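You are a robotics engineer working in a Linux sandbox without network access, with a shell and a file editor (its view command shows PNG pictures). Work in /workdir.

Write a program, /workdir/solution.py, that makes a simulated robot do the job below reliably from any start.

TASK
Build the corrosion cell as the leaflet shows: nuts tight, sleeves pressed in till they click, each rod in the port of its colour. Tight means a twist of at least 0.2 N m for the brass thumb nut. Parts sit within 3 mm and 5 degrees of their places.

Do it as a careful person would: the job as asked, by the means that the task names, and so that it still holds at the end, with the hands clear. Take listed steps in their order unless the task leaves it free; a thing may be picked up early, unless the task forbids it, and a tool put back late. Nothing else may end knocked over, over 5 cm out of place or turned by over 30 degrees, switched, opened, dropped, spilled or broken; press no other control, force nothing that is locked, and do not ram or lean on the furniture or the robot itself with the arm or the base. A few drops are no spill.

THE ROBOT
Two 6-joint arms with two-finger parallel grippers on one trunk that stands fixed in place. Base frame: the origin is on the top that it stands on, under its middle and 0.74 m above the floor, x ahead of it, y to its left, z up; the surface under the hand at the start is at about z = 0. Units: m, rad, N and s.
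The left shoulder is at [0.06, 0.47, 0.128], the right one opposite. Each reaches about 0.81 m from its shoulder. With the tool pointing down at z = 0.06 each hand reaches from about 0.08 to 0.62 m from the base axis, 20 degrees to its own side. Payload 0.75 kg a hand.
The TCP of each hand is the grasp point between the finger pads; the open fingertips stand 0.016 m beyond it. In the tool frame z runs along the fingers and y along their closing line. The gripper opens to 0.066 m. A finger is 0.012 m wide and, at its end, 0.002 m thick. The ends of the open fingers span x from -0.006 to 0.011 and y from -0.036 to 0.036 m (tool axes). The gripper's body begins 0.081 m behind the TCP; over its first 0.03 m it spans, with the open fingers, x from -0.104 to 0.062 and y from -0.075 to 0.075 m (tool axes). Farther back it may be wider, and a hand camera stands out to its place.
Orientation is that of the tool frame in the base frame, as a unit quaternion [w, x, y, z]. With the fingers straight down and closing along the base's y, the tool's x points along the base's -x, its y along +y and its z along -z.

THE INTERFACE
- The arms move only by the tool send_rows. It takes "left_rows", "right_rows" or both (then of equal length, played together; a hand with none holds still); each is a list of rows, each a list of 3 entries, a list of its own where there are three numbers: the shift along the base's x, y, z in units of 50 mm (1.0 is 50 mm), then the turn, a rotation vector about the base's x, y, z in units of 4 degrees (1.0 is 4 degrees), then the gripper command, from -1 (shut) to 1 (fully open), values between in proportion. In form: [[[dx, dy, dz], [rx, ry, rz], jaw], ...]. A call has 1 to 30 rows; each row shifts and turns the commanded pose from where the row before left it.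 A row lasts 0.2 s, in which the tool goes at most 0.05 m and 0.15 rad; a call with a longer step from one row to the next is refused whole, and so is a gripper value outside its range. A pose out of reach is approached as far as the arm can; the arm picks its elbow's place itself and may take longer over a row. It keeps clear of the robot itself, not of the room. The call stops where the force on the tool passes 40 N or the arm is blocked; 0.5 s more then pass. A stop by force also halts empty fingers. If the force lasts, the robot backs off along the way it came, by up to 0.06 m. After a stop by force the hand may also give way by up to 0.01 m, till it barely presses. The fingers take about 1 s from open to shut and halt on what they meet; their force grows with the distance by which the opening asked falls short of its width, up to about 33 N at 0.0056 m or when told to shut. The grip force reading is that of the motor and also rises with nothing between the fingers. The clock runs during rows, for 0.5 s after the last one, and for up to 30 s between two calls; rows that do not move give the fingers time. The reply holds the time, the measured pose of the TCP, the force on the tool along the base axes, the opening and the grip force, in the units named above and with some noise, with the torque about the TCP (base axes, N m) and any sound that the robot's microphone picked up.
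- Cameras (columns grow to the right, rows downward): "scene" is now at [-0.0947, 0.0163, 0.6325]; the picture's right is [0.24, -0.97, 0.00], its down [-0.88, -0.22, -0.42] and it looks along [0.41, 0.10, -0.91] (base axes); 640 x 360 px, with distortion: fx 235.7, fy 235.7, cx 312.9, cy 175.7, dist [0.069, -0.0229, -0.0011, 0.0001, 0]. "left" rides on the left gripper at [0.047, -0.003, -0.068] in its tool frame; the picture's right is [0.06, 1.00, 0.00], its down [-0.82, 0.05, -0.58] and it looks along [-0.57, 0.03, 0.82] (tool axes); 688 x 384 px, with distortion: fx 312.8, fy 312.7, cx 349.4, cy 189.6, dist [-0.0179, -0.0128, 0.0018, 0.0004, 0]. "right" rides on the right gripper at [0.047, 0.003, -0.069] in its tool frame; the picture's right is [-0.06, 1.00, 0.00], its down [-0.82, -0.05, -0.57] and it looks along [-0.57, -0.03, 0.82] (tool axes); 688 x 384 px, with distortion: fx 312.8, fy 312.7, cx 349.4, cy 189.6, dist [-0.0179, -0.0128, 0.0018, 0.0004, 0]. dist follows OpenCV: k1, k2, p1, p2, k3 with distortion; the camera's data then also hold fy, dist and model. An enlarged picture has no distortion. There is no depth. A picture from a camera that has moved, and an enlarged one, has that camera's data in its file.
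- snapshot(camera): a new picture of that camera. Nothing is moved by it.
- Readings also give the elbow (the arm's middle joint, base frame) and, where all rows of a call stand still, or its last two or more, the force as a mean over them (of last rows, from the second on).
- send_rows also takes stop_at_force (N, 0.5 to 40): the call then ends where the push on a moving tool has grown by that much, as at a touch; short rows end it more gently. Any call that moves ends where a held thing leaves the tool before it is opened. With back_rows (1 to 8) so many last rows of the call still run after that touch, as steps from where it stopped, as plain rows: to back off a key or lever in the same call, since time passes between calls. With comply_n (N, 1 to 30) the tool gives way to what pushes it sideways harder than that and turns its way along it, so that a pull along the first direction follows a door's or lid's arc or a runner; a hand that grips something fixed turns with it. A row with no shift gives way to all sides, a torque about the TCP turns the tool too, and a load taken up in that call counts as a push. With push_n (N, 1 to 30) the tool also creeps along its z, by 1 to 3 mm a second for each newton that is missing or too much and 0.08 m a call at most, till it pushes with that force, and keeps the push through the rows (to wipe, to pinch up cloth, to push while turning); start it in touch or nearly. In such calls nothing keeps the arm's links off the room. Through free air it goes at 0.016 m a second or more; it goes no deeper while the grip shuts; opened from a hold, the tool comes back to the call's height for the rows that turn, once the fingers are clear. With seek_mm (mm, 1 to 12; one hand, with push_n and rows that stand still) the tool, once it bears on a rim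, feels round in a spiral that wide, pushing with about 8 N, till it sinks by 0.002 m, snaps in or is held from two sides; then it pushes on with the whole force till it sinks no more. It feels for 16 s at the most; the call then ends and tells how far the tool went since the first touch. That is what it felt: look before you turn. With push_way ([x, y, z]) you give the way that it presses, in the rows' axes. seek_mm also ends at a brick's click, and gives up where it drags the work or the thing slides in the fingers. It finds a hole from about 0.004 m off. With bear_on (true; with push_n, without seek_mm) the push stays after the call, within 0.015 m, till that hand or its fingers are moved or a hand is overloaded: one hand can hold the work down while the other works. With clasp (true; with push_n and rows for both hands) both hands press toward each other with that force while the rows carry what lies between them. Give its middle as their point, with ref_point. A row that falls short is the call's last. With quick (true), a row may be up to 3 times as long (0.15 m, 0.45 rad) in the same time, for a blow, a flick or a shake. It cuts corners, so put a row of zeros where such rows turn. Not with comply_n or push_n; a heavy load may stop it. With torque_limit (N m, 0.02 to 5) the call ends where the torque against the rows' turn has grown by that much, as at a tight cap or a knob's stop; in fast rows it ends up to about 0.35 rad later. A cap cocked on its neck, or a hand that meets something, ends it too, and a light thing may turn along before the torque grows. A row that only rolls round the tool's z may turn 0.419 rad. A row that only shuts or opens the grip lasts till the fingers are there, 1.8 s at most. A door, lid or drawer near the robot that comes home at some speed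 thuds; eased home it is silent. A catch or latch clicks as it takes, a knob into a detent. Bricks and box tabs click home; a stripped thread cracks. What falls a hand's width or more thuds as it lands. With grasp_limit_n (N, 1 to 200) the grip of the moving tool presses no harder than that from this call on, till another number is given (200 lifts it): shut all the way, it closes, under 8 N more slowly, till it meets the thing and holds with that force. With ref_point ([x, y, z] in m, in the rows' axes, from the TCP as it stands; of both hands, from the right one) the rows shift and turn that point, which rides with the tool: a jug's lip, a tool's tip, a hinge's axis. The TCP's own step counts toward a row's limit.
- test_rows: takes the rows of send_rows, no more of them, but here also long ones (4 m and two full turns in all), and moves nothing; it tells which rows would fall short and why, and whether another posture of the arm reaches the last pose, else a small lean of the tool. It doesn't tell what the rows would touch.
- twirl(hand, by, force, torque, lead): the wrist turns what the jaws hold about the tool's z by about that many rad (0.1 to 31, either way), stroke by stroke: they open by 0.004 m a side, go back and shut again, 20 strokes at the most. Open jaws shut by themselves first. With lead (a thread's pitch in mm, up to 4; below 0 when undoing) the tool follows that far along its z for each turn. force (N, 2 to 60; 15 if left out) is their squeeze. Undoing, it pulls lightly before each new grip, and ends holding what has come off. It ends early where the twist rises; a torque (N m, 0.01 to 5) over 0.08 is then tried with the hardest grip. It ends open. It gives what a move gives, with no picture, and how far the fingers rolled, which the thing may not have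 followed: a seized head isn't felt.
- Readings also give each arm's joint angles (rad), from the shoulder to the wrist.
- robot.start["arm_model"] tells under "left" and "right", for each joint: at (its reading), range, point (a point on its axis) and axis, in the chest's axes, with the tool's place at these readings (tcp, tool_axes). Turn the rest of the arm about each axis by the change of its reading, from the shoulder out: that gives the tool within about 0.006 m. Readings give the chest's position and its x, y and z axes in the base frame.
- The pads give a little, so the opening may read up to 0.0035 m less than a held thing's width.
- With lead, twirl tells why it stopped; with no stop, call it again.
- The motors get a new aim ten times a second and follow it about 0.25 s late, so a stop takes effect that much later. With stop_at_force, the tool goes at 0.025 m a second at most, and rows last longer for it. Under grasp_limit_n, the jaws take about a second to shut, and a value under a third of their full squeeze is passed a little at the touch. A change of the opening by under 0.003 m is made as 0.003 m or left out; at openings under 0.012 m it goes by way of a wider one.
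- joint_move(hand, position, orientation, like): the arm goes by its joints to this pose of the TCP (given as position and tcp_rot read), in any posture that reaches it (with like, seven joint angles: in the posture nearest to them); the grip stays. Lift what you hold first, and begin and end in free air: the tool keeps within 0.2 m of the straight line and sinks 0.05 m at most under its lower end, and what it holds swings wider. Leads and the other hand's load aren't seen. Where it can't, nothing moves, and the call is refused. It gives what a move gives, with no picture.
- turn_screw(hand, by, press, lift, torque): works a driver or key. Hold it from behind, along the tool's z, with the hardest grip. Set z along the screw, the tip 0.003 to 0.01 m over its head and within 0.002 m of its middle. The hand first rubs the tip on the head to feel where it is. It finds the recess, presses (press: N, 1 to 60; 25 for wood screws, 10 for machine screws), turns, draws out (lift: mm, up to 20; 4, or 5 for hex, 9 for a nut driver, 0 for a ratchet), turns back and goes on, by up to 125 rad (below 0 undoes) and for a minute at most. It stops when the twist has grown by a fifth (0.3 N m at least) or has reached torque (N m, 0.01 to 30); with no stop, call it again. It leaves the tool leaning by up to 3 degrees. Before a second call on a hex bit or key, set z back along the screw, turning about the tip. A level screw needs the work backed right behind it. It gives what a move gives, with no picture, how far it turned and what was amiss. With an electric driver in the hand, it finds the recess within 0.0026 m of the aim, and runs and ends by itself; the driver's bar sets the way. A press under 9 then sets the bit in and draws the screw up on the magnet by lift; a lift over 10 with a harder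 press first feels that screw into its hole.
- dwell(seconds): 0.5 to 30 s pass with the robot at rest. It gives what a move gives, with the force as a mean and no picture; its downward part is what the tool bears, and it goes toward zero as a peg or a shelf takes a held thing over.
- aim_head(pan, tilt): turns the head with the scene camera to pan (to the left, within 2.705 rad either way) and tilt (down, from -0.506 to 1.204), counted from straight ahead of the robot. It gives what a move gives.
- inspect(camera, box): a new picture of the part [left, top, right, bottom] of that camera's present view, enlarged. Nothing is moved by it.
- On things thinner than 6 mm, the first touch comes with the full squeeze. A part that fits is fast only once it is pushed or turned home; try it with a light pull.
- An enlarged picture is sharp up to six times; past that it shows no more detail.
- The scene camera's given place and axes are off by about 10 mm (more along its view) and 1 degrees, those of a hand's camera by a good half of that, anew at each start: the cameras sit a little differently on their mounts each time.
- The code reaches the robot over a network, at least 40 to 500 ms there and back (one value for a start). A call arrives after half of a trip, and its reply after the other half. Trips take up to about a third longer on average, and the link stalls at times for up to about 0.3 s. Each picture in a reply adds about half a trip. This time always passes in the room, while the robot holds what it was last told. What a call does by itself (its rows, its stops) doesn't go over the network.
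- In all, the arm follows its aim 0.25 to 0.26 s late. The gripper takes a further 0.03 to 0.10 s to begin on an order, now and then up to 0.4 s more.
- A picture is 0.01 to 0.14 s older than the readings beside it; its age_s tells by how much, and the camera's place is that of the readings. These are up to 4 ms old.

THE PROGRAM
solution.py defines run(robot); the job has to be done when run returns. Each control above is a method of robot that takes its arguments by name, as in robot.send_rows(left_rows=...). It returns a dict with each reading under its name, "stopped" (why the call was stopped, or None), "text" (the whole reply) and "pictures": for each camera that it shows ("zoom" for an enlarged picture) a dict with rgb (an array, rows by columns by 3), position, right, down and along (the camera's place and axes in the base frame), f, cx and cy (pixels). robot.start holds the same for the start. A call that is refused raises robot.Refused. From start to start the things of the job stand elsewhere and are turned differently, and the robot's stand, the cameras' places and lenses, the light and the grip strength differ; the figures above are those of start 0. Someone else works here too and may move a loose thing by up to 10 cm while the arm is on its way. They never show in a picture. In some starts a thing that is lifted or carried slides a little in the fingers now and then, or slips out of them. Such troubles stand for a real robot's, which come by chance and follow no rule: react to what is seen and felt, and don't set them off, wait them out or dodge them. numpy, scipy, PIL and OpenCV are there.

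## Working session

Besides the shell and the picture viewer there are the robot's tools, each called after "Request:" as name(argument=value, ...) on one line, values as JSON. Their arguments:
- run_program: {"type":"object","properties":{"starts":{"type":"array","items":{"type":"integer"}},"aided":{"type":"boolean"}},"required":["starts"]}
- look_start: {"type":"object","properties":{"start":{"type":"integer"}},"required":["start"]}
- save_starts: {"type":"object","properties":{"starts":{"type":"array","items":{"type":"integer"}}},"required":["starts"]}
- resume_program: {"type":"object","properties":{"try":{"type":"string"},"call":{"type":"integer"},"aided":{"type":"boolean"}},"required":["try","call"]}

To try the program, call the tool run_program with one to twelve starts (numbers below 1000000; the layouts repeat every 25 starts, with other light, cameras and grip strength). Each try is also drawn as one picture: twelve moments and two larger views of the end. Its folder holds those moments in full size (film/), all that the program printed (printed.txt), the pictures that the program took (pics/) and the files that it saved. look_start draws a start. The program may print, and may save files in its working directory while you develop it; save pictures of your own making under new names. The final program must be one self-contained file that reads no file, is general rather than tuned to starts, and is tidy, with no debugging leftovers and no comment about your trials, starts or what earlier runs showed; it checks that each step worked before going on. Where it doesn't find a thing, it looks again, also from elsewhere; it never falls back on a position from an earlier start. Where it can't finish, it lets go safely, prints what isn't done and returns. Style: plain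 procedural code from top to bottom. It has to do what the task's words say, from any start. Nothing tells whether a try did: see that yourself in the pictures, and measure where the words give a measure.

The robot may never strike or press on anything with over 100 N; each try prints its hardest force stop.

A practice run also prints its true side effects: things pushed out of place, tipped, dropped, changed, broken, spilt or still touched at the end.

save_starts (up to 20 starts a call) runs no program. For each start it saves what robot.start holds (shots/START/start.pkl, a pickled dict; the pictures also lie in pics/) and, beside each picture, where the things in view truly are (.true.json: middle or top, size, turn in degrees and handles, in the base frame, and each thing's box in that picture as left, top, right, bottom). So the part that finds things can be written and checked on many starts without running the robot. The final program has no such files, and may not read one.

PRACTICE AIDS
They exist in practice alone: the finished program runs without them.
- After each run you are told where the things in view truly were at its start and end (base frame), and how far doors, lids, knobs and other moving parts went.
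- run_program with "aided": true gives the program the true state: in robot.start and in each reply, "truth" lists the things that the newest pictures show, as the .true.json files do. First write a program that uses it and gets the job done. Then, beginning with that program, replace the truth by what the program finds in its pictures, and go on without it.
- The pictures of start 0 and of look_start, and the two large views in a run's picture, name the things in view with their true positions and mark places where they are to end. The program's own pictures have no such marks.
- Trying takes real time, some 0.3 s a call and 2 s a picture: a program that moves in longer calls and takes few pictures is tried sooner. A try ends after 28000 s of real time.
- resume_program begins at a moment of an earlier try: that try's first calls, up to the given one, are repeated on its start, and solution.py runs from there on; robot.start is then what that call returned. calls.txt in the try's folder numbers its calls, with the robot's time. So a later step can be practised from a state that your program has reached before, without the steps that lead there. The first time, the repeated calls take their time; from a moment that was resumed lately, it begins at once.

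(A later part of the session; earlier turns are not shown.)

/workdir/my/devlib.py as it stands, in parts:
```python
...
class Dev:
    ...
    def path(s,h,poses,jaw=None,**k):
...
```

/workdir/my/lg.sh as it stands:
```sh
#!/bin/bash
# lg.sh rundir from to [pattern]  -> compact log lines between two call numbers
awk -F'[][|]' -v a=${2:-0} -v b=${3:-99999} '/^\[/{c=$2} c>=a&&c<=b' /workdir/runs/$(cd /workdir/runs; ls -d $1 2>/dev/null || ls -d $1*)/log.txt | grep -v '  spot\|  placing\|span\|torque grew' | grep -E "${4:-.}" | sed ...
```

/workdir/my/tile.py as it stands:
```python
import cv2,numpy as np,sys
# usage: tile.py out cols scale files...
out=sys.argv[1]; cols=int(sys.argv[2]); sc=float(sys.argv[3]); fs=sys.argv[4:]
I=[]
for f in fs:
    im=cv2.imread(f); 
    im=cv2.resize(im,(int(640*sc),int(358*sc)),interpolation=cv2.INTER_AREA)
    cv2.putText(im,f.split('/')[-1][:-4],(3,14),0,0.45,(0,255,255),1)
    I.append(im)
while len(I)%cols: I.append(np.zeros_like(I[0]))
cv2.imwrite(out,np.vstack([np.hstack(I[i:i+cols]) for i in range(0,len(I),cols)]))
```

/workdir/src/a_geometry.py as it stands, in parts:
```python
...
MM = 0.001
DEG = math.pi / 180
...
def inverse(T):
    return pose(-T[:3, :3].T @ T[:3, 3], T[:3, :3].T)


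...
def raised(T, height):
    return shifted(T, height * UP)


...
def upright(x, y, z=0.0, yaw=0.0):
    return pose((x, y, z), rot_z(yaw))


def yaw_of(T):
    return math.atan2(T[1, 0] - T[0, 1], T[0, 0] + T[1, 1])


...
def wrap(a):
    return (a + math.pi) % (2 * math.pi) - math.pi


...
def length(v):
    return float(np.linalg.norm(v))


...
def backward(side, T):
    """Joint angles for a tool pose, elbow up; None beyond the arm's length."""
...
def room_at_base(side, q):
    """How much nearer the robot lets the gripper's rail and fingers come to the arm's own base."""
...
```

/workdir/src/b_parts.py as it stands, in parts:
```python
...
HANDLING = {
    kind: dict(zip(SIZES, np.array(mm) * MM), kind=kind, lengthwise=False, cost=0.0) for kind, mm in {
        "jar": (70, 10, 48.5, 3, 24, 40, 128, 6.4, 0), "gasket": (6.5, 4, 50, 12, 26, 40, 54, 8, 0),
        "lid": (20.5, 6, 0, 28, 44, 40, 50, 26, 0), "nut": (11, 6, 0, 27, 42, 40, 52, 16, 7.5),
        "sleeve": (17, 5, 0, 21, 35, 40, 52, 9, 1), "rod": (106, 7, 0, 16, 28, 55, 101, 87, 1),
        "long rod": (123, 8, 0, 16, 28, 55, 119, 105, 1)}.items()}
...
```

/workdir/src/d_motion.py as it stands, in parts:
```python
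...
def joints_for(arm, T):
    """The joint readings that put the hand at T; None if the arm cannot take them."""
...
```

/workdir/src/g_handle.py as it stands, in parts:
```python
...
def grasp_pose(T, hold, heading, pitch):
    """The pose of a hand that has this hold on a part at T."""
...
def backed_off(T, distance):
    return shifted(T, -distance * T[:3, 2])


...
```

```bash
cd /workdir; cat my/dev.py | head -30; cat > my/t95.py <<'EOF'
exec(open('/workdir/my/dev.py').read())
import pickle
note=lambda *a:0
d=pickle.load(open('/workdir/runs/058_start239/states/466.pkl','rb')); job=d['job']; arm=job['arms'][0]
print(arm['side'],arm['offsets']*1e3,arm['base'][:3,3])
part=min([t for t in job['things'] if t['kind']=='sleeve'],key=lambda t:length(t['pose'][:2,3]-(0.14,-0.375)))
v=pickle.load(open('/workdir/runs/058_start239/dbg/076_sleeve.pkl','rb'))
hold=HANDLING['sleeve']
def show(name,T):
    q=backward('right',inverse(arm['base'])@T)
    print(name,T[:3,3]*1e3,q,'room %.1f'%(room_at_base('right',q-arm['offsets'])*1e3),joints_for(arm,T) is not None)
for nm,P in (('planned',part['pose']),('seen',v['T'])):
    T=grasp_pose(P,hold,50*DEG,-20*DEG); print(nm)
    for h in (0,5,10,20,30,40,50): show(' up %d'%h,raised(T,h*MM))
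    for h in (10,20,30,45): show(' back %d'%h,raised(backed_off(T,h*MM),h/4.5*MM))
H=v['camera']@inverse(arm['mount']); print('actual')
for h in (0,5,10,20,30,40,50): show(' up %d'%h,raised(H,h*MM))
for h in (10,20,30,45): show(' back %d'%h,raised(backed_off(H,h*MM),h/4.5*MM))
EOF
python3 my/t95.py; python3 my/tile.py my/a.png 3 0.7 runs/058_start239/dbg/074*.jpg runs/058_start239/dbg/075*.jpg runs/058_start239/dbg/076*.jpg; grep -E 'stock' -A22 runs/058_start239/log.txt | grep sleeve; grep -E 'calibrated|eye' runs/058_start239/log.txt
```

```text
import sys,pickle,glob,os
for f in sorted(glob.glob('/workdir/src/[a-z]_*.py')): exec(compile(open(f).read(),f,'exec'))
np.set_printoptions(precision=2,suppress=True,linewidth=200)
def draw(view,items,sc=1,gamma=1.0):
    im=(255*(np.clip(view['rgb'][:,:,::-1],0,255)/255)**gamma).astype(np.uint8); im=cv2.resize(im,None,fx=sc,fy=sc,interpolation=cv2.INTER_CUBIC)
    for k,it in enumerate(items):
        P=apply(it[1],outline(it[0],it[1],view,it[2] if len(it)>2 else (),spacing=6)[0]) if isinstance(it,tuple) else it
        for u in project(view,P):
            if abs(u).max()<3000: cv2.circle(im,tuple(int(v) for v in ((u+0.5)*sc-0.5)*8),6,[(255,0,255),(0,255,255),(255,255,0)][k%3],-1,cv2.LINE_AA,3)
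    return im
def sheet(I,cols,name='/workdir/my/a.png',size=None):
    size=size or I[0].shape[1::-1]; I=[cv2.resize(i,size,interpolation=cv2.INTER_AREA) for i in I]
    while len(I)%cols: I.append(np.zeros_like(I[0]))
    cv2.imwrite(name,np.vstack([np.hstack(I[i:i+cols]) for i in range(0,len(I),cols)]))

def fmt(T): return '(%.1f %.1f %.1f | tilt %.2f %.2f yaw %.2f)'%(*(T[:3,3]*1000),T[0,2]/DEG,T[1,2]/DEG,yaw_of(T)/DEG)
def load_view(f,camera=None):
    d=pickle.load(open(f,'rb')); pic=dict(d['pic'],rgb=cv2.imdecode(d['jpg'],cv2.IMREAD_COLOR))
    v=make_view(pic,d['camera'] if camera is None else camera); v.update({k:x for k,x in d.items() if k not in('jpg','hidden','camera','pic')}); v['raw']=pic
    v['hidden']=None if d['hidden'] is None else cv2.imdecode(d['hidden'],0)
    return v
import json,functools
@functools.cache
def run_tint(run,cam):
    p=json.load(open(run+'/pics/000_%s.json'%cam)); p['rgb']=cv2.imread(run+'/pics/000_%s.png'%cam)[:,:,::-1]; return tint_of(p)
def load_tinted(f):
    """a saved view with the tint of its camera (for runs before 041 it is worked out here)"""
    v=load_view(f); run=os.path.dirname(os.path.dirname(f))
    if 'tint' not in v:
        cam='scene' if 'q' not in v else min(('left','right'),key=lambda s:length((forward(s,v['q'])@CAMERA_MOUNT[s]-v['camera'])[:3,3]))
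right [  0.     2.89   2.83 -54.48   7.24 -25.09] [0. 0. 0.]
planned
 up 0 [ 146.09 -374.     26.65] [ 0.85 -0.22  2.61 -0.01  1.1  -0.02] room 8.0 True
 up 5 [ 146.09 -374.     31.65] [ 0.85 -0.24  2.6  -0.01  1.12 -0.02] room 5.5 True
 up 10 [ 146.09 -374.     36.65] [ 0.85 -0.25  2.6  -0.01  1.15 -0.02] room 3.0 True
 up 20 [ 146.09 -374.     46.65] [ 0.85 -0.29  2.58 -0.01  1.2  -0.02] room -1.3 True
 up 30 [ 146.09 -374.     56.65] [ 0.85 -0.32  2.56 -0.01  1.25 -0.02] room -1.4 True
 up 40 [ 146.09 -374.     66.65] [ 0.85 -0.35  2.54 -0.01  1.29 -0.02] room -1.4 True
 up 50 [ 146.09 -374.     76.65] [ 0.85 -0.37  2.52 -0.01  1.34 -0.02] room -1.4 True
 back 10 [ 148.28 -371.38   38.27] [ 0.85 -0.25  2.58 -0.01  1.16 -0.02] room 5.6 True
 back 20 [ 150.48 -368.76   49.89] [ 0.85 -0.27  2.55 -0.01  1.21 -0.02] room 5.4 True
 back 30 [ 152.68 -366.14   61.51] [ 0.85 -0.29  2.52 -0.01  1.26 -0.02] room 8.8 True
 back 45 [ 155.98 -362.21   78.94] [ 0.85 -0.32  2.47 -0.01  1.34 -0.02] room 13.8 True
seen
 up 0 [ 140.05 -369.21   26.66] [ 0.89 -0.22  2.61  0.01  1.1   0.01] room 6.7 True
 up 5 [ 140.05 -369.21   31.66] [ 0.89 -0.24  2.6   0.01  1.12  0.01] room 4.2 True
 up 10 [ 140.05 -369.21   36.66] [ 0.89 -0.26  2.6   0.01  1.15  0.01] room 1.7 True
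 up 20 [ 140.05 -369.21   46.66] [ 0.89 -0.29  2.58  0.01  1.2   0.01] room -2.6 False
 up 30 [ 140.05 -369.21   56.66] [ 0.89 -0.32  2.56  0.01  1.25  0.01] room -2.7 False
 up 40 [ 140.05 -369.21   66.66] [ 0.89 -0.35  2.54  0.01  1.29  0.01] room -2.7 False
 up 50 [ 140.05 -369.21   76.66] [ 0.89 -0.37  2.52  0.01  1.34  0.02] room -2.7 False
 back 10 [ 142.25 -366.59   38.28] [ 0.89 -0.25  2.58  0.01  1.16  0.01] room 4.2 True
 back 20 [ 144.45 -363.97   49.9 ] [ 0.89 -0.27  2.55  0.01  1.21  0.01] room 4.2 True
 back 30 [ 146.64 -361.35   61.52] [ 0.89 -0.3   2.52  0.01  1.26  0.01] room 7.6 True
 back 45 [ 149.94 -357.42   78.95] [ 0.89 -0.32  2.47  0.01  1.34  0.01] room 12.6 True
actual
 up 0 [ 141.33 -368.85   26.23] [ 0.89 -0.22  2.61  0.    1.1   0.01] room 8.2 True
 up 5 [ 141.33 -368.85   31.23] [ 0.89 -0.24  2.6   0.    1.12  0.01] room 5.6 True
 up 10 [ 141.33 -368.85   36.23] [ 0.89 -0.25  2.6   0.    1.15  0.01] room 3.1 True
 up 20 [ 141.33 -368.85   46.23] [ 0.89 -0.28  2.58  0.    1.19  0.01] room -1.4 True
 up 30 [ 141.33 -368.85   56.23] [ 0.89 -0.32  2.56  0.    1.24  0.01] room -1.4 True
 up 40 [ 141.33 -368.85   66.23] [ 0.89 -0.34  2.54  0.    1.29  0.01] room -1.5 True
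 up 50 [ 141.33 -368.85   76.23] [ 0.89 -0.37  2.52  0.    1.33  0.01] room -1.5 True
 back 10 [ 143.49 -366.23   37.85] [ 0.89 -0.25  2.58  0.    1.15  0.01] room 5.7 True
 back 20 [ 145.65 -363.6    49.48] [ 0.89 -0.27  2.55  0.    1.21  0.01] room 5.4 True
 back 30 [ 147.81 -360.98   61.11] [ 0.89 -0.29  2.52  0.    1.26  0.01] room 8.7 True
 back 45 [ 151.04 -357.04   78.55] [ 0.89 -0.32  2.47  0.    1.33  0.01] room 13.8 True
   sleeve (142.5 -378.3 0.0 | tilt 0.0 0.0 yaw 0.0)  
   sleeve (278.0 -288.9 0.0 | tilt 0.0 0.0 yaw 0.0)  
   sleeve (106.0 -19.8 0.0 | tilt 0.0 0.0 yaw 0.0)  
   sleeve (438.9 -526.9 0.0 | tilt 0.0 0.0 yaw -0.0)  
   sleeve (557.5 -320.5 0.0 | tilt 0.0 0.0 yaw -0.0)  
   sleeve (166.4 -228.4 0.0 | tilt 0.0 0.0 yaw 0.0)  
[37|74|230] calibrated right [0.26 0.71 0.1  0.28 0.42] given [-0.32  0.25  0.15] offsets [  0.     2.89   2.83 -54.48   7.24 -25.09] base (0.0 0.0 0.0 | tilt 0.0 0.0 yaw 0.0)
[63|128|320] calibrated left [0.09 0.34 0.51 0.14 0.22 0.6  0.52] given [-0.02 -0.26 -0.5 ] offsets [  0.     3.9    2.96  50.84 -11.62 -40.84] base (-2.5 -7.2 0.0 | tilt 0.0 0.0 yaw -1.0)
[74|137|341] eye [  7.53 -17.34  21.78  16.4   -2.24  -5.86] misfit 0.85
```

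View /workdir/my/a.png

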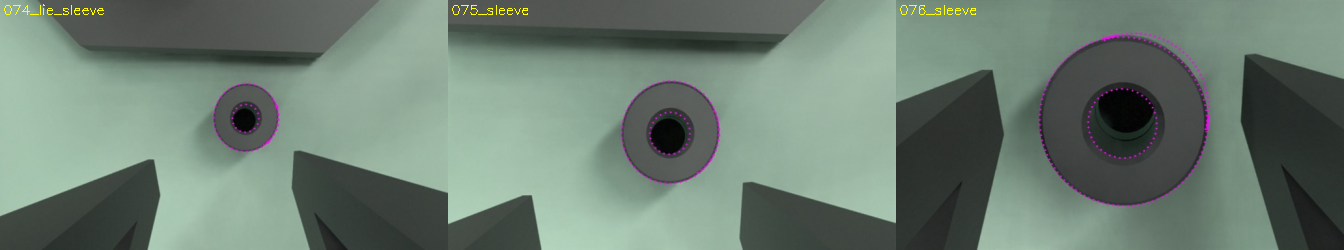

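```bash
cd /workdir; for s in 244 234 242 251; do grep -n TROUBLE runs/058_start$s/log.txt | cut -c1-120; done; n=$(grep -n 'drifted' runs/058_start244/log.txt | head -1 | cut -d: -f1); sed -n "$((n-32)),$((n+42))p" runs/058_start244/log.txt | grep -v span | sed -E 's/^\[([0-9]+)\|[0-9]+\|[0-9]+\]/\1/; s/ +/ /g; s/; the commanded pose.*//' | cut -c1-170
```

```text
27:[32|66|216] TROUBLE the stand is not where it was File "solution.py", line 1960, in sight
178:[228|439|806] TROUBLE the left arm was stopped on its way: stopped in row 5 (left hand): the held thing left the too
289:[362|696|1179] TROUBLE the hand has drifted off a nut's axis File "solution.py", line 2318, in check_centred
304:[376|724|1210] TROUBLE the hand has drifted off a nut's axis File "solution.py", line 2318, in check_centred
157:[183|342|653] TROUBLE the right arm was stopped on its way: stopped in row 6 (right hand): the held thing left the t
224:[245|474|894] TROUBLE the nut is not where it was File "solution.py", line 1481, in locate
467:[524|1075|1806] TROUBLE the hand has drifted off a nut's axis File "solution.py", line 2318, in check_centred
234:[293|593|1032] TROUBLE the hand has drifted off a nut's axis File "solution.py", line 2318, in check_centred
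490:[595|1242|1988] TROUBLE the sleeve is not where it was File "solution.py", line 1481, in locate
25:[32|63|206] TROUBLE the stand is not where it was File "solution.py", line 1960, in sight
34:[58|114|319] TROUBLE the stand is not where it was File "solution.py", line 1960, in sight
43:[84|164|441] TROUBLE the stand is not where it was File "solution.py", line 1960, in sight
337:[448|862|1496] TROUBLE the hand has drifted off a nut's axis File "solution.py", line 2318, in check_centred
328 line_up [-0.48 -0.15] 2.6 [ 0.75 2.13 4.56 0.07 -3.97 -0.41]
329 dipped to -2.2 of -8.5 [ 0.24 0.12 -2.25] [-2.5 -5.3 2.6]
331 load nut #90 0.81 [ 0.28 -0.07 -0.4 -0.84 -0.19 -0. ] (258.6 -49.6 111.3 | tilt 0.7 0.4 yaw -70.5) 
331 rubbed to -8.4 [-0.98 -1.06 -8.43] [0.9 5.2 5.8]
331 lowered to 7.6 [-0.98 -1.06 7.57] drift [-0.3 -0.33 0. ]
335 measure lid #91 (297.1 4.3 93.5 | tilt -0.0 -0.0 yaw -0.6) 0.98 was (297.2 4.1 93.7 | tilt 0.0 0.0 yaw -0.6) 
336 measure nut #92 (259.0 -48.9 110.7 | tilt 0.0 0.0 yaw -70.6) 0.81 was (259.3 -48.6 111.0 | tilt 0.0 0.0 yaw -70.6) 
336 seated nut [-0.36 -0.3 -0.27]
336 STEP run_down [] 
336 UPRIGHT nut right 57.46601896602587 4.5 2.0201518078300356
338 measure lid #93 (297.3 4.3 94.1 | tilt 0.2 -0.0 yaw -0.4) 0.95 was (297.1 4.3 93.5 | tilt 0.0 0.0 yaw -0.6) 
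342 closed in (0.1 -0.1 -0.5 | tilt 0.2 -0.3 yaw -0.1)
342 aside 0.2
344 off by -7.0 [ 1.83 -0.54 24.25 -6.96 -24.09 10.64]
345 off by 6.0 [ 1.83 -9.92 21.18 -5.42 -19.49 2.97]
347 regrip [-0.86 -1.45 -5.62] 0.0265 13.5
348 off by -6.2 [ 0. -0.53 23.01 -1.53 -13.81 1.53]
349 off by 7.1 [ 0. -5.1 7.67 -1.53 -4.6 1.53]
351 regrip [-0.42 -1.34 -2.61] 0.0265 14.0
351 aside 0.8
352 turned 5.18 of 5.20 {} lag 16.7 torque 0.02 [-2.4 -3.5 -4.9] [ 0.07 -2.05 -1.15]
352 aside 1.5
354 off by 2.7 [ 0. 0.59 -4.6 0. 0. 2.97]
355 off by -4.4 [ 0. 5.35 1.53 0. 0. -4.7 ]
356 off by 5.5 [ 0. -9.84 -1.53 0. 1.53 0. ]
358 regrip [-0.56 -1.55 -4.25] 0.0265 13.7
359 off by -4.2 [ 0. 1.86 12.27 0. -10.74 0. ]
361 regrip [-2.18 -1.94 -3.95] 0.0265 13.7
361 aside 2.4
362 turned 5.19 of 5.20 {} lag 12.1 torque 0.04 [6.9 8.9 5.4] [ 1.56 -6.64 -2.92]
362 aside 6.5
362 TROUBLE the hand has drifted off a nut's axis File "solution.py", line 2318, in check_centred
364 STEP run_down [] 
364 UPRIGHT nut right 57.4636663411759 4.5 2.140314011577277
366 measure lid #94 (298.9 1.7 94.0 | tilt 0.2 0.0 yaw -2.0) 0.91 was (297.3 4.3 94.1 | tilt 0.0 0.0 yaw -0.4) 
368 closed in (0.4 -0.2 -0.8 | tilt 0.2 0.0 yaw -0.0)
368 aside 0.5
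370 off by -4.0 [ 1.05 -0.62 14.19 -7.49 -10.88 7.57]
371 off by 3.2 [ 1.05 -9.11 18.79 -5.96 -13.95 2.97]
372 off by 4.2 [ 0. -1.72 -9.2 0. 7.67 0. ]
373 off by -4.6 [ 0. 4.03 9.2 0. -6.14 0. ]
375 regrip [-2.03 -1.11 -2.14] 0.0265 13.7
375 aside 1.8
376 turned 5.19 of 5.20 {} lag 13.6 torque 0.03 [0.7 0.5 1.5] [ 1.05 -6.64 -1.54]
376 aside 6.3
376 TROUBLE the hand has drifted off a nut's axis File "solution.py", line 2318, in check_centred
378 STEP run_down [] 
378 UPRIGHT nut right 57.08030286929437 4.5 2.0986876300170945
380 measure lid #95 (299.8 -0.5 93.9 | tilt 0.2 -0.0 yaw -3.9) 0.89 was (298.9 1.7 94.0 | tilt 0.0 0.0 yaw -2.0) 
384 closed in (0.1 0.1 -0.8 | tilt 0.1 0.0 yaw 0.1)
384 aside 0.2
387 regrip [ 0.46 -1.27 -2.55] 0.0265 12.4
387 aside 1.1
388 turned 5.18 of 5.20 {} lag 13.7 torque 0.03 [ 8.1 11.6 2.6] [ 0.7 -1.78 0.55]
388 aside 1.6
391 regrip [ 0.39 -1.93 0.07] 0.0265 13.0
391 aside 1.6
392 turned 5.19 of 5.20 {} lag 6.0 torque 0.02 [ 7.1 11. 5.8] [-0.53 -2.1 0.73]
392 aside 1.4
394 off by 3.5 [ 0.16 -5.6 5.61 -7.38 -9.6 6.04]
396 regrip [ 0.11 -1.8 2.48] 0.0268 13.7
396 aside 1.2
397 turned 5.19 of 5.20 {} lag 12.2 torque 0.03 [4.4 6.2 0.8] [ 0.5 -2.08 2.73]
399 STEP run_down [] 
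399 UPRIGHT nut right 64.59116426785181 0.0 0.7146155876368439
401 measure lid #96 (299.9 -1.2 93.6 | tilt 0.0 0.0 yaw -4.6) 0.98 was (299.8 -0.5 93.9 | tilt 0.0 0.0 yaw -3.9) 
403 closed in (0.6 0.5 1.1 | tilt 0.2 0.0 yaw -0.1)
403 aside 0.8
406 regrip [ 0.73 0.16 -0.96] 0.0263 13.2
406 aside 0.9
407 turned 5.18 of 5.20 {} lag 12.2 torque 0.00 [ 6.1 11.4 1. ] [0.38 0.32 0.06]
```

View /workdir/runs/058_start244/film.png

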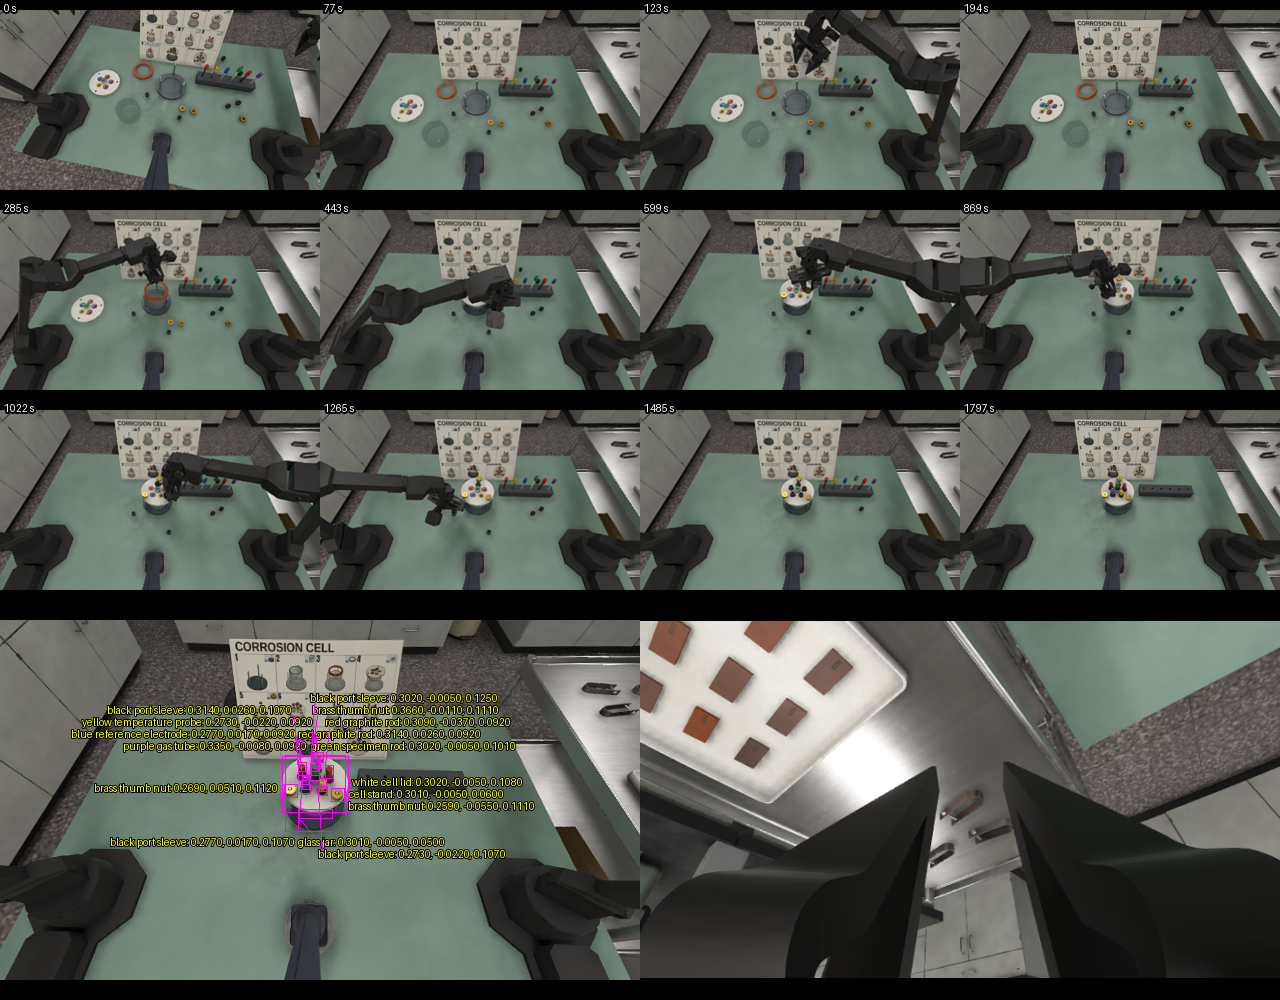

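```bash
cd /workdir; ls runs/058_start244 | head -20; python3 -c "
import json;d=json.load(open('/workdir/shots/100/pics/000_scene.true.json'));print(str(d)[:1200])"
```

```text
dbg
film
film.png
log.txt
pics
printed.txt
solution.py
states
{'time_s': 0.0, 'things': [{'name': 'cell stand', 'centre': [0.163, -0.066, 0.06], 'size': [0.156, 0.156, 0.12], 'yaw': -65.0, 'tilt': 0, 'foot_top_z': [0.0, 0.12], 'box': [331, 179, 406, 260]}, {'name': 'glass jar', 'centre': [0.121, 0.155, 0.041], 'size': [0.1, 0.1, 0.082], 'yaw': -83.0, 'tilt': 0, 'foot_top_z': [0.0, 0.082], 'box': [241, 198, 291, 252]}, {'name': 'orange rim gasket', 'centre': [0.361, 0.117, 0.006], 'size': [0.112, 0.112, 0.011], 'yaw': -66.0, 'tilt': 0, 'foot_top_z': [0.0, 0.011], 'box': [281, 134, 322, 168]}, {'name': 'white cell lid', 'centre': [0.322, 0.402, 0.014], 'size': [0.156, 0.156, 0.028], 'yaw': -25.0, 'tilt': 0, 'foot_top_z': [0.0, 0.028], 'box': [169, 128, 227, 176]}, {'name': 'green specimen rod', 'centre': [0.38, -0.273, 0.077], 'size': [0.016, 0.016, 0.141], 'yaw': -90.0, 'tilt': 0, 'foot_top_z': [0.006, 0.147], 'box': [449, 124, 473, 154]}, {'name': 'purple gas tube', 'centre': [0.38, -0.365, 0.068], 'size': [0.016, 0.016, 0.123], 'yaw': -90.0, 'tilt': 0, 'foot_top_z': [0.006, 0.129], 'box': [487, 133, 513, 158]}, {'name': 'red graphite rod', 'centre': [0.38, -0.135, 0.068], 'size': [0.016, 0.016, 0.123], 'yaw': -90.0, 'tilt': 0, 'foot_top_z': 
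```

```bash
cd /workdir; python3 my/drag.py 055 | cut -c1-100; ls runs/058_start244/film; python3 - <<'EOF'
import cv2,numpy as np,glob
I=[]
for r in ['058_start244','058_start234']+[g.split('/')[-1] for g in glob.glob('/workdir/runs/055_start*')]:
    im=cv2.imread('/workdir/runs/%s/film.png'%r)[620:980,:640]
    m=(im[...,0]>200)&(im[...,2]>200)&(im[...,1]<70); ys,xs=np.nonzero(m)
    print(r,xs.min(),xs.max(),ys.min(),ys.max())
EOF
```

```text
055_start225    0.4  0.5  0.3  0.1  0.1  0.5  total  1.1 mm -0.8 deg  max regrip 1.7 turn 2.1 low -1
055_start226    0.4  0.2  0.4  0.2  1.2  0.7  total  0.5 mm -1.0 deg  max regrip 1.7 turn 3.2 low -1
055_start227    0.6  2.6  0.6  0.8  0.7  0.1  total  2.1 mm  0.0 deg  max regrip 1.8 turn 2.7 low -1
055_start229    0.4  4.2  0.7  0.1  0.2  0.4  total  4.2 mm -0.1 deg  max regrip 3.9 turn 13.7 low -
055_start230    0.5  0.5  0.4  1.6  1.4  0.7  total  3.2 mm  0.1 deg  max regrip 1.6 turn 2.3 low -1
055_start31     0.5  0.4  0.4  0.2  0.2  0.9  total  1.0 mm -0.6 deg  max regrip 2.0 turn 2.7 low -3
055_start37     3.3  1.7  1.2  0.5  4.0  0.0  total  3.6 mm  1.2 deg  max regrip 2.9 turn 2.7 low -1
055_start39     0.2  1.4 10.2  0.4  0.6  0.8  total 11.1 mm -4.5 deg  max regrip 8.8 turn 24.2 low -
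055_start42     0.6  0.2  0.1  0.2  0.7  1.2  total  0.8 mm -0.5 deg  max regrip 2.8 turn 2.1 low -2
055_start93     0.4  1.1  0.5  0.8  1.1  0.6  total  1.2 mm -0.1 deg  max regrip 1.8 turn 2.9 low -2
055_start94     0.3  0.4  0.4  0.8  1.1  1.3  total  1.2 mm -0.3 deg  max regrip 2.8 turn 2.6 low -2
regrip 327 [1.1 1.5 1.9 2.2 2.8] [-2.9 -2.   0.3  1.6  2.5]
turn 359 [1.2 1.6 2.1 2.4 5. ] [-2.8 -1.8  0.5  2.   3. ]
00_0s.png
01_77s.png
02_123s.png
03_194s.png
04_285s.png
05_443s.png
06_599s.png
07_869s.png
08_1022s.png
09_1265s.png
10_1485s.png
11_1797s.png
058_start244 280 350 84 228
058_start234 278 344 138 258
055_start229 295 406 132 252
055_start42 275 354 138 288
055_start226 284 344 144 258
055_start228 178 477 102 277
055_start39 299 354 84 204
055_start227 298 406 78 222
055_start93 278 345 114 240
055_start37 298 475 96 253
055_start94 271 343 96 240
055_start230 261 336 156 294
055_start225 302 406 156 282
055_start31 274 345 96 234
```

```bash
cd /workdir; python3 - <<'EOF'
import cv2,numpy as np,glob
I=[]
for r in ['055_start39','057_start39']:
    im=cv2.imread('/workdir/runs/%s/film.png'%r)[620:980,:640]
    I.append(cv2.resize(im[95:225,270:390],None,fx=5,fy=5,interpolation=cv2.INTER_NEAREST))
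    m=(im[...,0]>230)&(im[...,2]>230)&(im[...,1]<40)
    print(r,[(x,c) for x,c in enumerate(m.sum(0)) if c>25],[(y,c) for y,c in enumerate(m.sum(1)) if c>25])
cv2.imwrite('my/a.png',np.hstack(I))
EOF
grep -E 'measure (lid|stand)' runs/055_start39/log.txt | sed -n '1p;$p' | cut -c1-110;  grep -E 'measure (lid|stand)' runs/057_start39/log.txt | sed -n '1p;$p' | cut -c1-110
```

```text
055_start39 [(303, np.int64(40)), (304, np.int64(55)), (312, np.int64(27)), (315, np.int64(27)), (320, np.int64(31)), (321, np.int64(37)), (324, np.int64(34)), (326, np.int64(34)), (327, np.int64(48)), (328, np.int64(27)), (329, np.int64(31)), (331, np.int64(30)), (332, np.int64(43)), (334, np.int64(41)), (335, np.int64(38)), (336, np.int64(37)), (339, np.int64(38)), (348, np.int64(55)), (352, np.int64(40))] [(125, np.int64(50)), (127, np.int64(47)), (133, np.int64(35)), (143, np.int64(30)), (158, np.int64(34)), (164, np.int64(50)), (171, np.int64(31)), (180, np.int64(45))]
057_start39 [(300, np.int64(40)), (301, np.int64(55)), (310, np.int64(36)), (318, np.int64(39)), (319, np.int64(54)), (320, np.int64(41)), (321, np.int64(29)), (323, np.int64(34)), (324, np.int64(52)), (325, np.int64(33)), (329, np.int64(38)), (331, np.int64(29)), (332, np.int64(31)), (333, np.int64(38)), (337, np.int64(28)), (338, np.int64(28)), (342, np.int64(26)), (346, np.int64(45)), (349, np.int64(40))] [(127, np.int64(50)), (128, np.int64(48)), (145, np.int64(26)), (162, np.int64(35)), (166, np.int64(50)), (173, np.int64(31)), (181, np.int64(46))]
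[91|180|446] measure stand #19 (393.9 -65.5 0.5 | tilt -0.0 -0.1 yaw 86.7) 0.77 was (392.7 -65.5 0.0 | tilt 0.
[914|1588|2419] measure lid #193 (398.5 -76.0 93.9 | tilt -0.1 0.1 yaw 82.4) 1.00 was (398.6 -76.0 93.8 | tilt
[148|262|434] measure stand #32 (393.8 -65.5 0.7 | tilt -0.0 -0.1 yaw 86.6) 0.77 was (392.3 -65.7 0.0 | tilt 0
[935|1628|2409] measure lid #195 (392.3 -65.2 94.0 | tilt -0.1 0.1 yaw 86.3) 1.00 was (392.7 -65.4 94.0 | tilt
```

View /workdir/my/a.png

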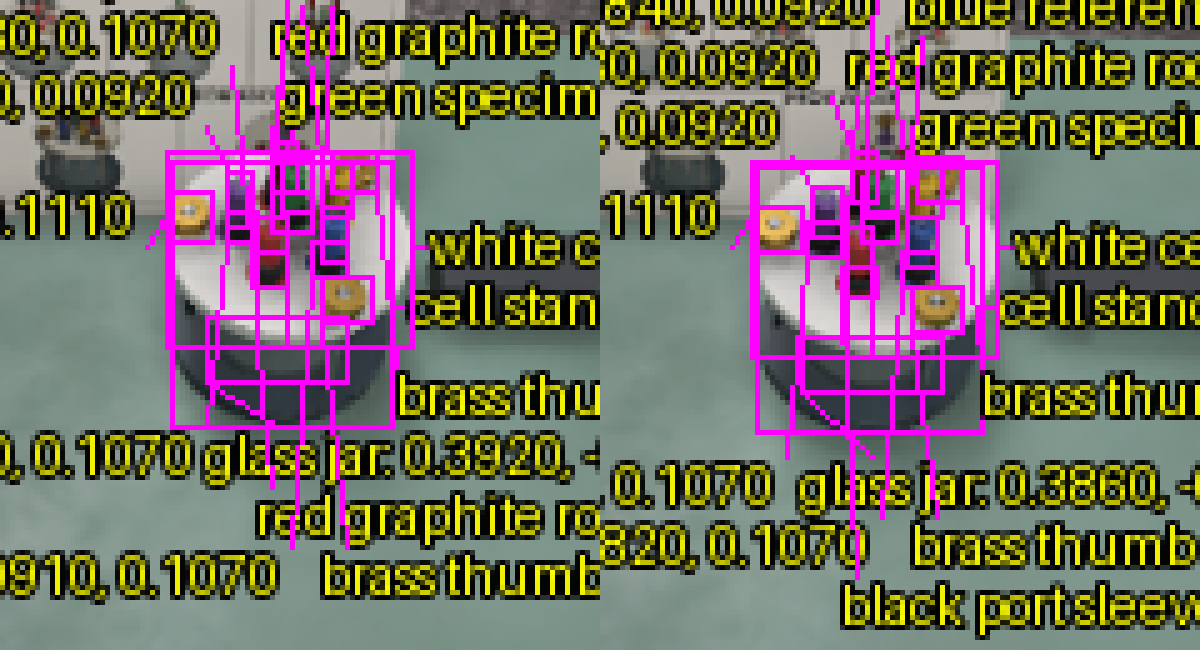

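```bash
cd /workdir; W=190 my/lg.sh 058_start251 0 150 'sight|TROUBLE|fingers|calibrated|range|eye'; echo; W=190 my/lg.sh 058_start244 0 75 'sight|TROUBLE|fingers|calibrated|range|eye'; ls runs/058_start251/pics | sed -n 1,400p | grep png | awk 'NR>18 && NR<30' | tr '\n' ' '; sed -n 28,34p runs/058_start251/calls.txt | cut -c1-150
```

```text
19 range -0.015
24 fingers right 0.71 [np.float64(20.04), np.float64(65.44000000000001)] [ 12.41 4.09 -16.63 -5.4 8.5 -1.94]
26 sight right #2 (177.8 -3.2 -2.5 | -0.7 0.5 113.3) 0.98 
29 sight right #3 (169.7 -1.5 1.0 | 0.2 0 -11.6) 0.85 
32 sight right #4 (169.5 -6.5 3.8 | -2.5 -1.3 108.5) 0.42 
32 TROUBLE the stand is not where it was File "solution.py", line 1960, in sight
45 range -0.015
50 fingers right 0.70 [np.float64(19.64), np.float64(65.74000000000001)] [ 12.43 4.1 -16.7 -4.86 7.92 -1.03]
52 sight right #6 (173.0 1.5 -1.2 | -0.1 -0.1 -12.1) 0.98 
55 sight right #7 (169.1 -1.2 0.9 | 0.1 0 -11.5) 0.85 
58 sight right #8 (171.0 -2.1 -0.4 | -1.7 -1.4 109.6) 0.47 
58 TROUBLE the stand is not where it was File "solution.py", line 1960, in sight
71 range -0.015
76 fingers right 0.70 [np.float64(20.34), np.float64(65.74000000000001)] [ 12.44 4.1 -16.7 -4.93 8.98 -1.19]
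78 sight right #10 (173.6 2.3 -1.8 | -0.1 -0.2 -12.1) 0.96 
81 sight right #11 (168.4 -0.3 1.2 | 0.3 0 -11.5) 0.84 
84 sight right #12 (170.5 -3.1 0.6 | -1.5 -1.1 110.1) 0.44 
84 TROUBLE the stand is not where it was File "solution.py", line 1960, in sight
97 range -0.015
102 fingers right 0.63 [np.float64(19.64), np.float64(65.74000000000001)] [ 12.41 4.16 -16.71 -3.2 8.35 -0.03]
104 sight right #14 (173.6 2.0 -1.7 | -0.1 -0.2 -11.5) 0.98 
107 sight right #15 (170.4 -2.0 0.7 | 0.2 0.1 -11.5) 0.83 
110 sight right #16 (172.8 -0.9 0.2 | -0.1 0.2 -12.4) 0.88 
113 sight right #17 (173.3 -1.0 -0.2 | -0.2 0.1 -12.6) 0.89 
116 sight right #18 (172.8 -0.5 -0.2 | -0.1 0.1 -12.5) 0.91 
116 calibrated right [0.26 0.38 0.13 0.13 0.24] given [ 0.22 0.21 -0.1 ] offsets [ 0. -3.83 -2.06 13.36 -5.06 17.57] base (0.0 0 0.0 | 0 0.0 0.0)
122 fingers left 0.84 [np.float64(20.34), np.float64(65.74000000000001)] [ 6.58 -1.41 -2.37 -0.62 19.87 -3.71]
124 sight left #19 (233.0 374.3 1.6 | -0.7 3.0 -117.7) 1.00 
127 sight left #20 (228.9 396.1 0.1 | 0.3 -0.2 -117.9) 1.00 
130 sight left #21 (229.4 394.6 -0.4 | 0 0.0 -117.1) 0.99 
133 sight left #22 (230.4 393.7 0.2 | -0.1 0 -117.3) 1.00 
136 sight left #23 (230.3 394.0 0 | -0.1 0.1 -117.2) 1.00 
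139 sight left #24 (177.5 2.8 0.4 | -0.1 0.1 -11.7) 0.97 
142 sight left #25 (177.1 2.6 0.1 | -0.1 0 -11.8) 0.98 
142 calibrated left [0.17 0.28 0.12 0.31 0.21 0.09 0.08] given [ 0.07 -0.17 -0.13] offsets [ 0. 5.76 -3.6 46.56 22.47 -8.69] base (-4.5 -1.0 0 | 0 0.0 -0.7)

19 range 0.015
24 fingers right 0.85 [np.float64(20.139999999999997), np.float64(65.64)] [-7.25 1.38 1.12 0.03 -1.37 -7.39]
26 sight right #2 (305.3 -6.4 -3.4 | -1.2 1.4 126.4) 0.84 
29 sight right #3 (293.1 2.7 1.0 | 0.1 0 1.9) 0.84 
32 sight right #4 (295.0 0.1 -2.3 | -2.3 -3.1 1.3) 0.56 
32 TROUBLE the stand is not where it was File "solution.py", line 1960, in sight
45 range 0.015
50 fingers right 0.83 [np.float64(20.139999999999997), np.float64(65.84)] [-7.29 1.38 1.17 -0.3 0.12 -7.28]
52 sight right #6 (297.7 5.4 -1.0 | -0.3 -0.1 0.2) 0.94 
55 sight right #7 (291.9 3.4 0.9 | 0.2 -0.2 1.9) 0.86 
58 sight right #8 (296.5 2.9 0 | -0.1 0.1 -0.2) 0.89 
61 sight right #9 (296.7 3.4 0.3 | -0.1 0.2 -0.5) 0.96 
64 sight right #10 (296.7 4.2 0 | 0 0.1 -0.5) 0.95 
64 calibrated right [0.45 0.1 0.31 0.21 0.06] given [-0. 0.2 -0.42] offsets [ 0. -3.14 -4.25 31.4 -13.24 41.31] base (0.0 0 0.0 | 0 0.0 0.0)
70 fingers left 0.85 [np.float64(19.84), np.float64(65.64)] [ -1.85 0.75 -0.33 1.85 8.51 -13.5 ]
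72 sight left #11 (268.0 362.6 -0.5 | -2.8 -3.9 -82.0) 1.00 
75 sight left #12 (250.7 341.1 0.1 | 0.4 -0.5 -81.2) 1.00 
033_zoom.png 036_right.png 037_zoom.png 042_scene.png 043_zoom.png 044_zoom.png 045_zoom.png 046_zoom.png 047_zoom.png 048_zoom.png 049_zoom.png 28 57.2 s snapshot
29 58.1 s inspect
30 63.3 s send_rows
31 63.4 s snapshot
32 64.4 s inspect
33 66.2 s send_rows
34 68.2 s send_rows
```

```bash
cd /workdir; a=runs/058_start251; b=runs/058_start244; python3 my/tile.py my/a.png 3 0.62 $a/dbg/002*.jpg $a/dbg/004*.jpg $a/pics/031_right.png $a/dbg/008*.jpg $a/dbg/016*.jpg $a/dbg/006*.jpg $b/dbg/002*.jpg $b/dbg/004*.jpg $b/dbg/008*.jpg; ls $a/pics | grep png | sed -n 12,22p | tr '\n' ' '
```

```text
020_zoom.png 021_zoom.png 025_zoom.png 027_zoom.png 028_right.png 029_zoom.png 032_right.png 033_zoom.png 036_right.png 037_zoom.png 042_scene.png [ WARN:0@0.024] global loadsave.cpp:275 findDecoder imread_('runs/058_start251/pics/031_right.png'): can't open/read file: check file path/integrity
Traceback (most recent call last):
  File "/workdir/my/tile.py", line 7, in <module>
    im=cv2.resize(im,(int(640*sc),int(358*sc)),interpolation=cv2.INTER_AREA)
cv2.error: OpenCV(4.12.0) /io/opencv/modules/imgproc/src/resize.cpp:4208: error: (-215:Assertion failed) !ssize.empty() in function 'resize'
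```

View /workdir/my/a.png

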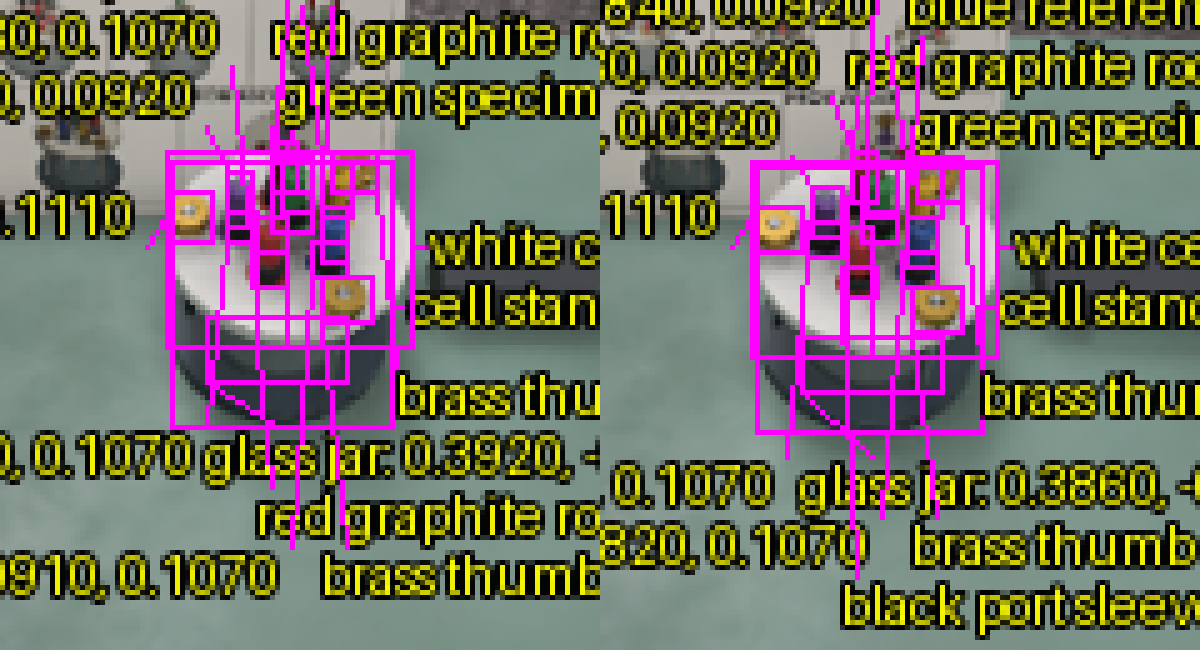

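```bash
cd /workdir; a=runs/058_start251; b=runs/058_start244; python3 my/tile.py my/a.png 3 0.62 $a/dbg/002*.jpg $a/dbg/004*.jpg $a/pics/036_right.png $a/dbg/008*.jpg $a/dbg/016*.jpg $a/dbg/006*.jpg $b/dbg/002*.jpg $b/dbg/004*.jpg $b/dbg/008*.jpg
```

```text
(no output)
```

View /workdir/my/a.png

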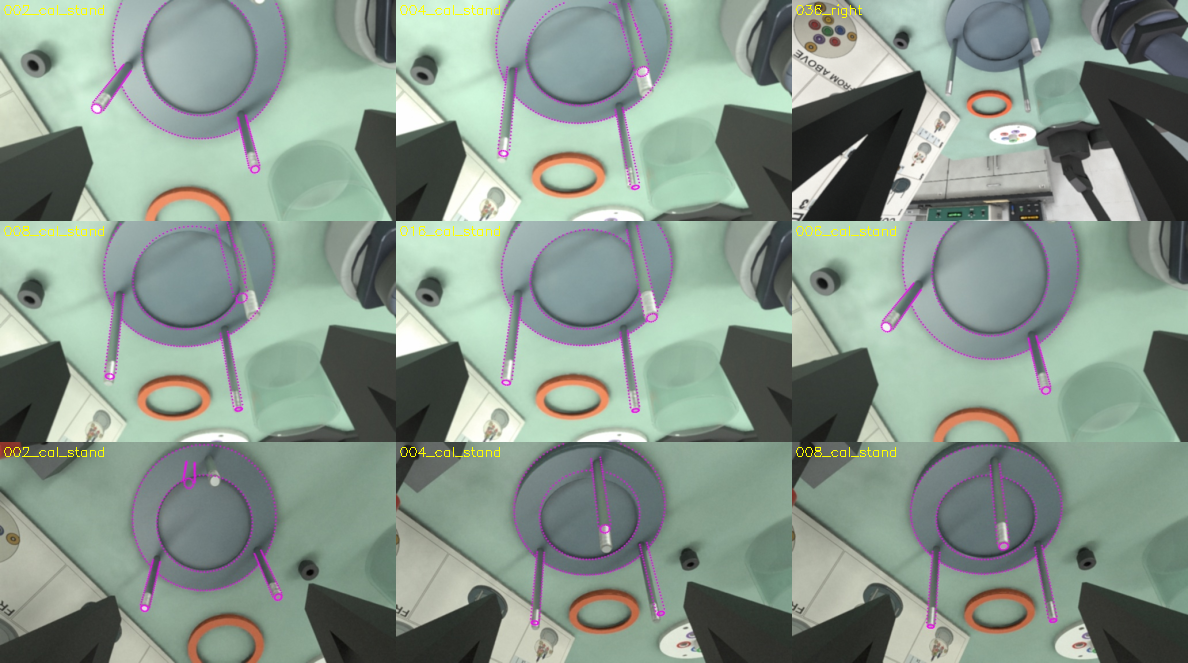

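```bash
cd /workdir; cat > my/t96.py <<'EOF'
# collect calibration sightings of the stand: whole view, zoomed view, prior pose, true yaw
exec(open('/workdir/my/dev.py').read())
import re
D=[]
for run in sorted(glob.glob('/workdir/runs/05[578]_start*')):
    log=open(run+'/log.txt').read()
    m=re.search(r'measure stand #\d+ \(.*?yaw (\S+)\)',log)
    if not m: continue
    yaw=float(m.group(1))
    J={}
    for j in sorted(glob.glob(run+'/pics/*_left.json')+glob.glob(run+'/pics/*_right.json')):
        if int(os.path.basename(j)[:3])<260: J[j]=json.load(open(j))
    k=0
    for l in log.split('\n'):
        if ' fingers ' in l: k=0
        m=re.search(r'sight (\w+) #(\d+) \((.*?)\) (\S+) was \((\S+) (\S+) (\S+) \|.*?yaw (\S+)\)',l)
        if not m: continue
        k+=1
        f=run+'/dbg/%03d_cal_stand.pkl'%int(m.group(2))
        if not os.path.exists(f): continue
        d=pickle.load(open(f,'rb')); j=min(J,key=lambda j:length(np.subtract(J[j]['position'],d['pic']['position'])))
        if length(np.subtract(J[j]['position'],d['pic']['position']))>0.001: continue
        D.append(dict(f=f,whole=j,side=m.group(1),k=k,share=float(m.group(4)),T=d['T'],yaw=yaw,prior=upright(float(m.group(5))*MM,float(m.group(6))*MM,0,float(m.group(8))*DEG)))
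pickle.dump(D,open('/workdir/my/cal.pkl','wb')); print(len(D))
for d in D:
    e=wrap(yaw_of(d['T'])-d['yaw']*DEG)/DEG; p=wrap(yaw_of(d['prior'])-d['yaw']*DEG)/DEG
    if abs(e)>8 or abs(p)>8 or d['share']<0.72: print(d['f'][14:-14],d['side'],d['k'],'share',d['share'],'err %.0f prior err %.0f'%(e,p))
EOF
python3 my/t96.py
```

```text
Traceback (most recent call last):
  File "/workdir/my/t96.py", line 21, in <module>
    d=pickle.load(open(f,'rb')); j=min(J,key=lambda j:length(np.subtract(J[j]['position'],d['pic']['position'])))
                                   ~~~^^^^^^^^^^^^^^^^^^^^^^^^^^^^^^^^^^^^^^^^^^^^^^^^^^^^^^^^^^^^^^^^^^^^^^^^^^^
ValueError: min() iterable argument is empty
```

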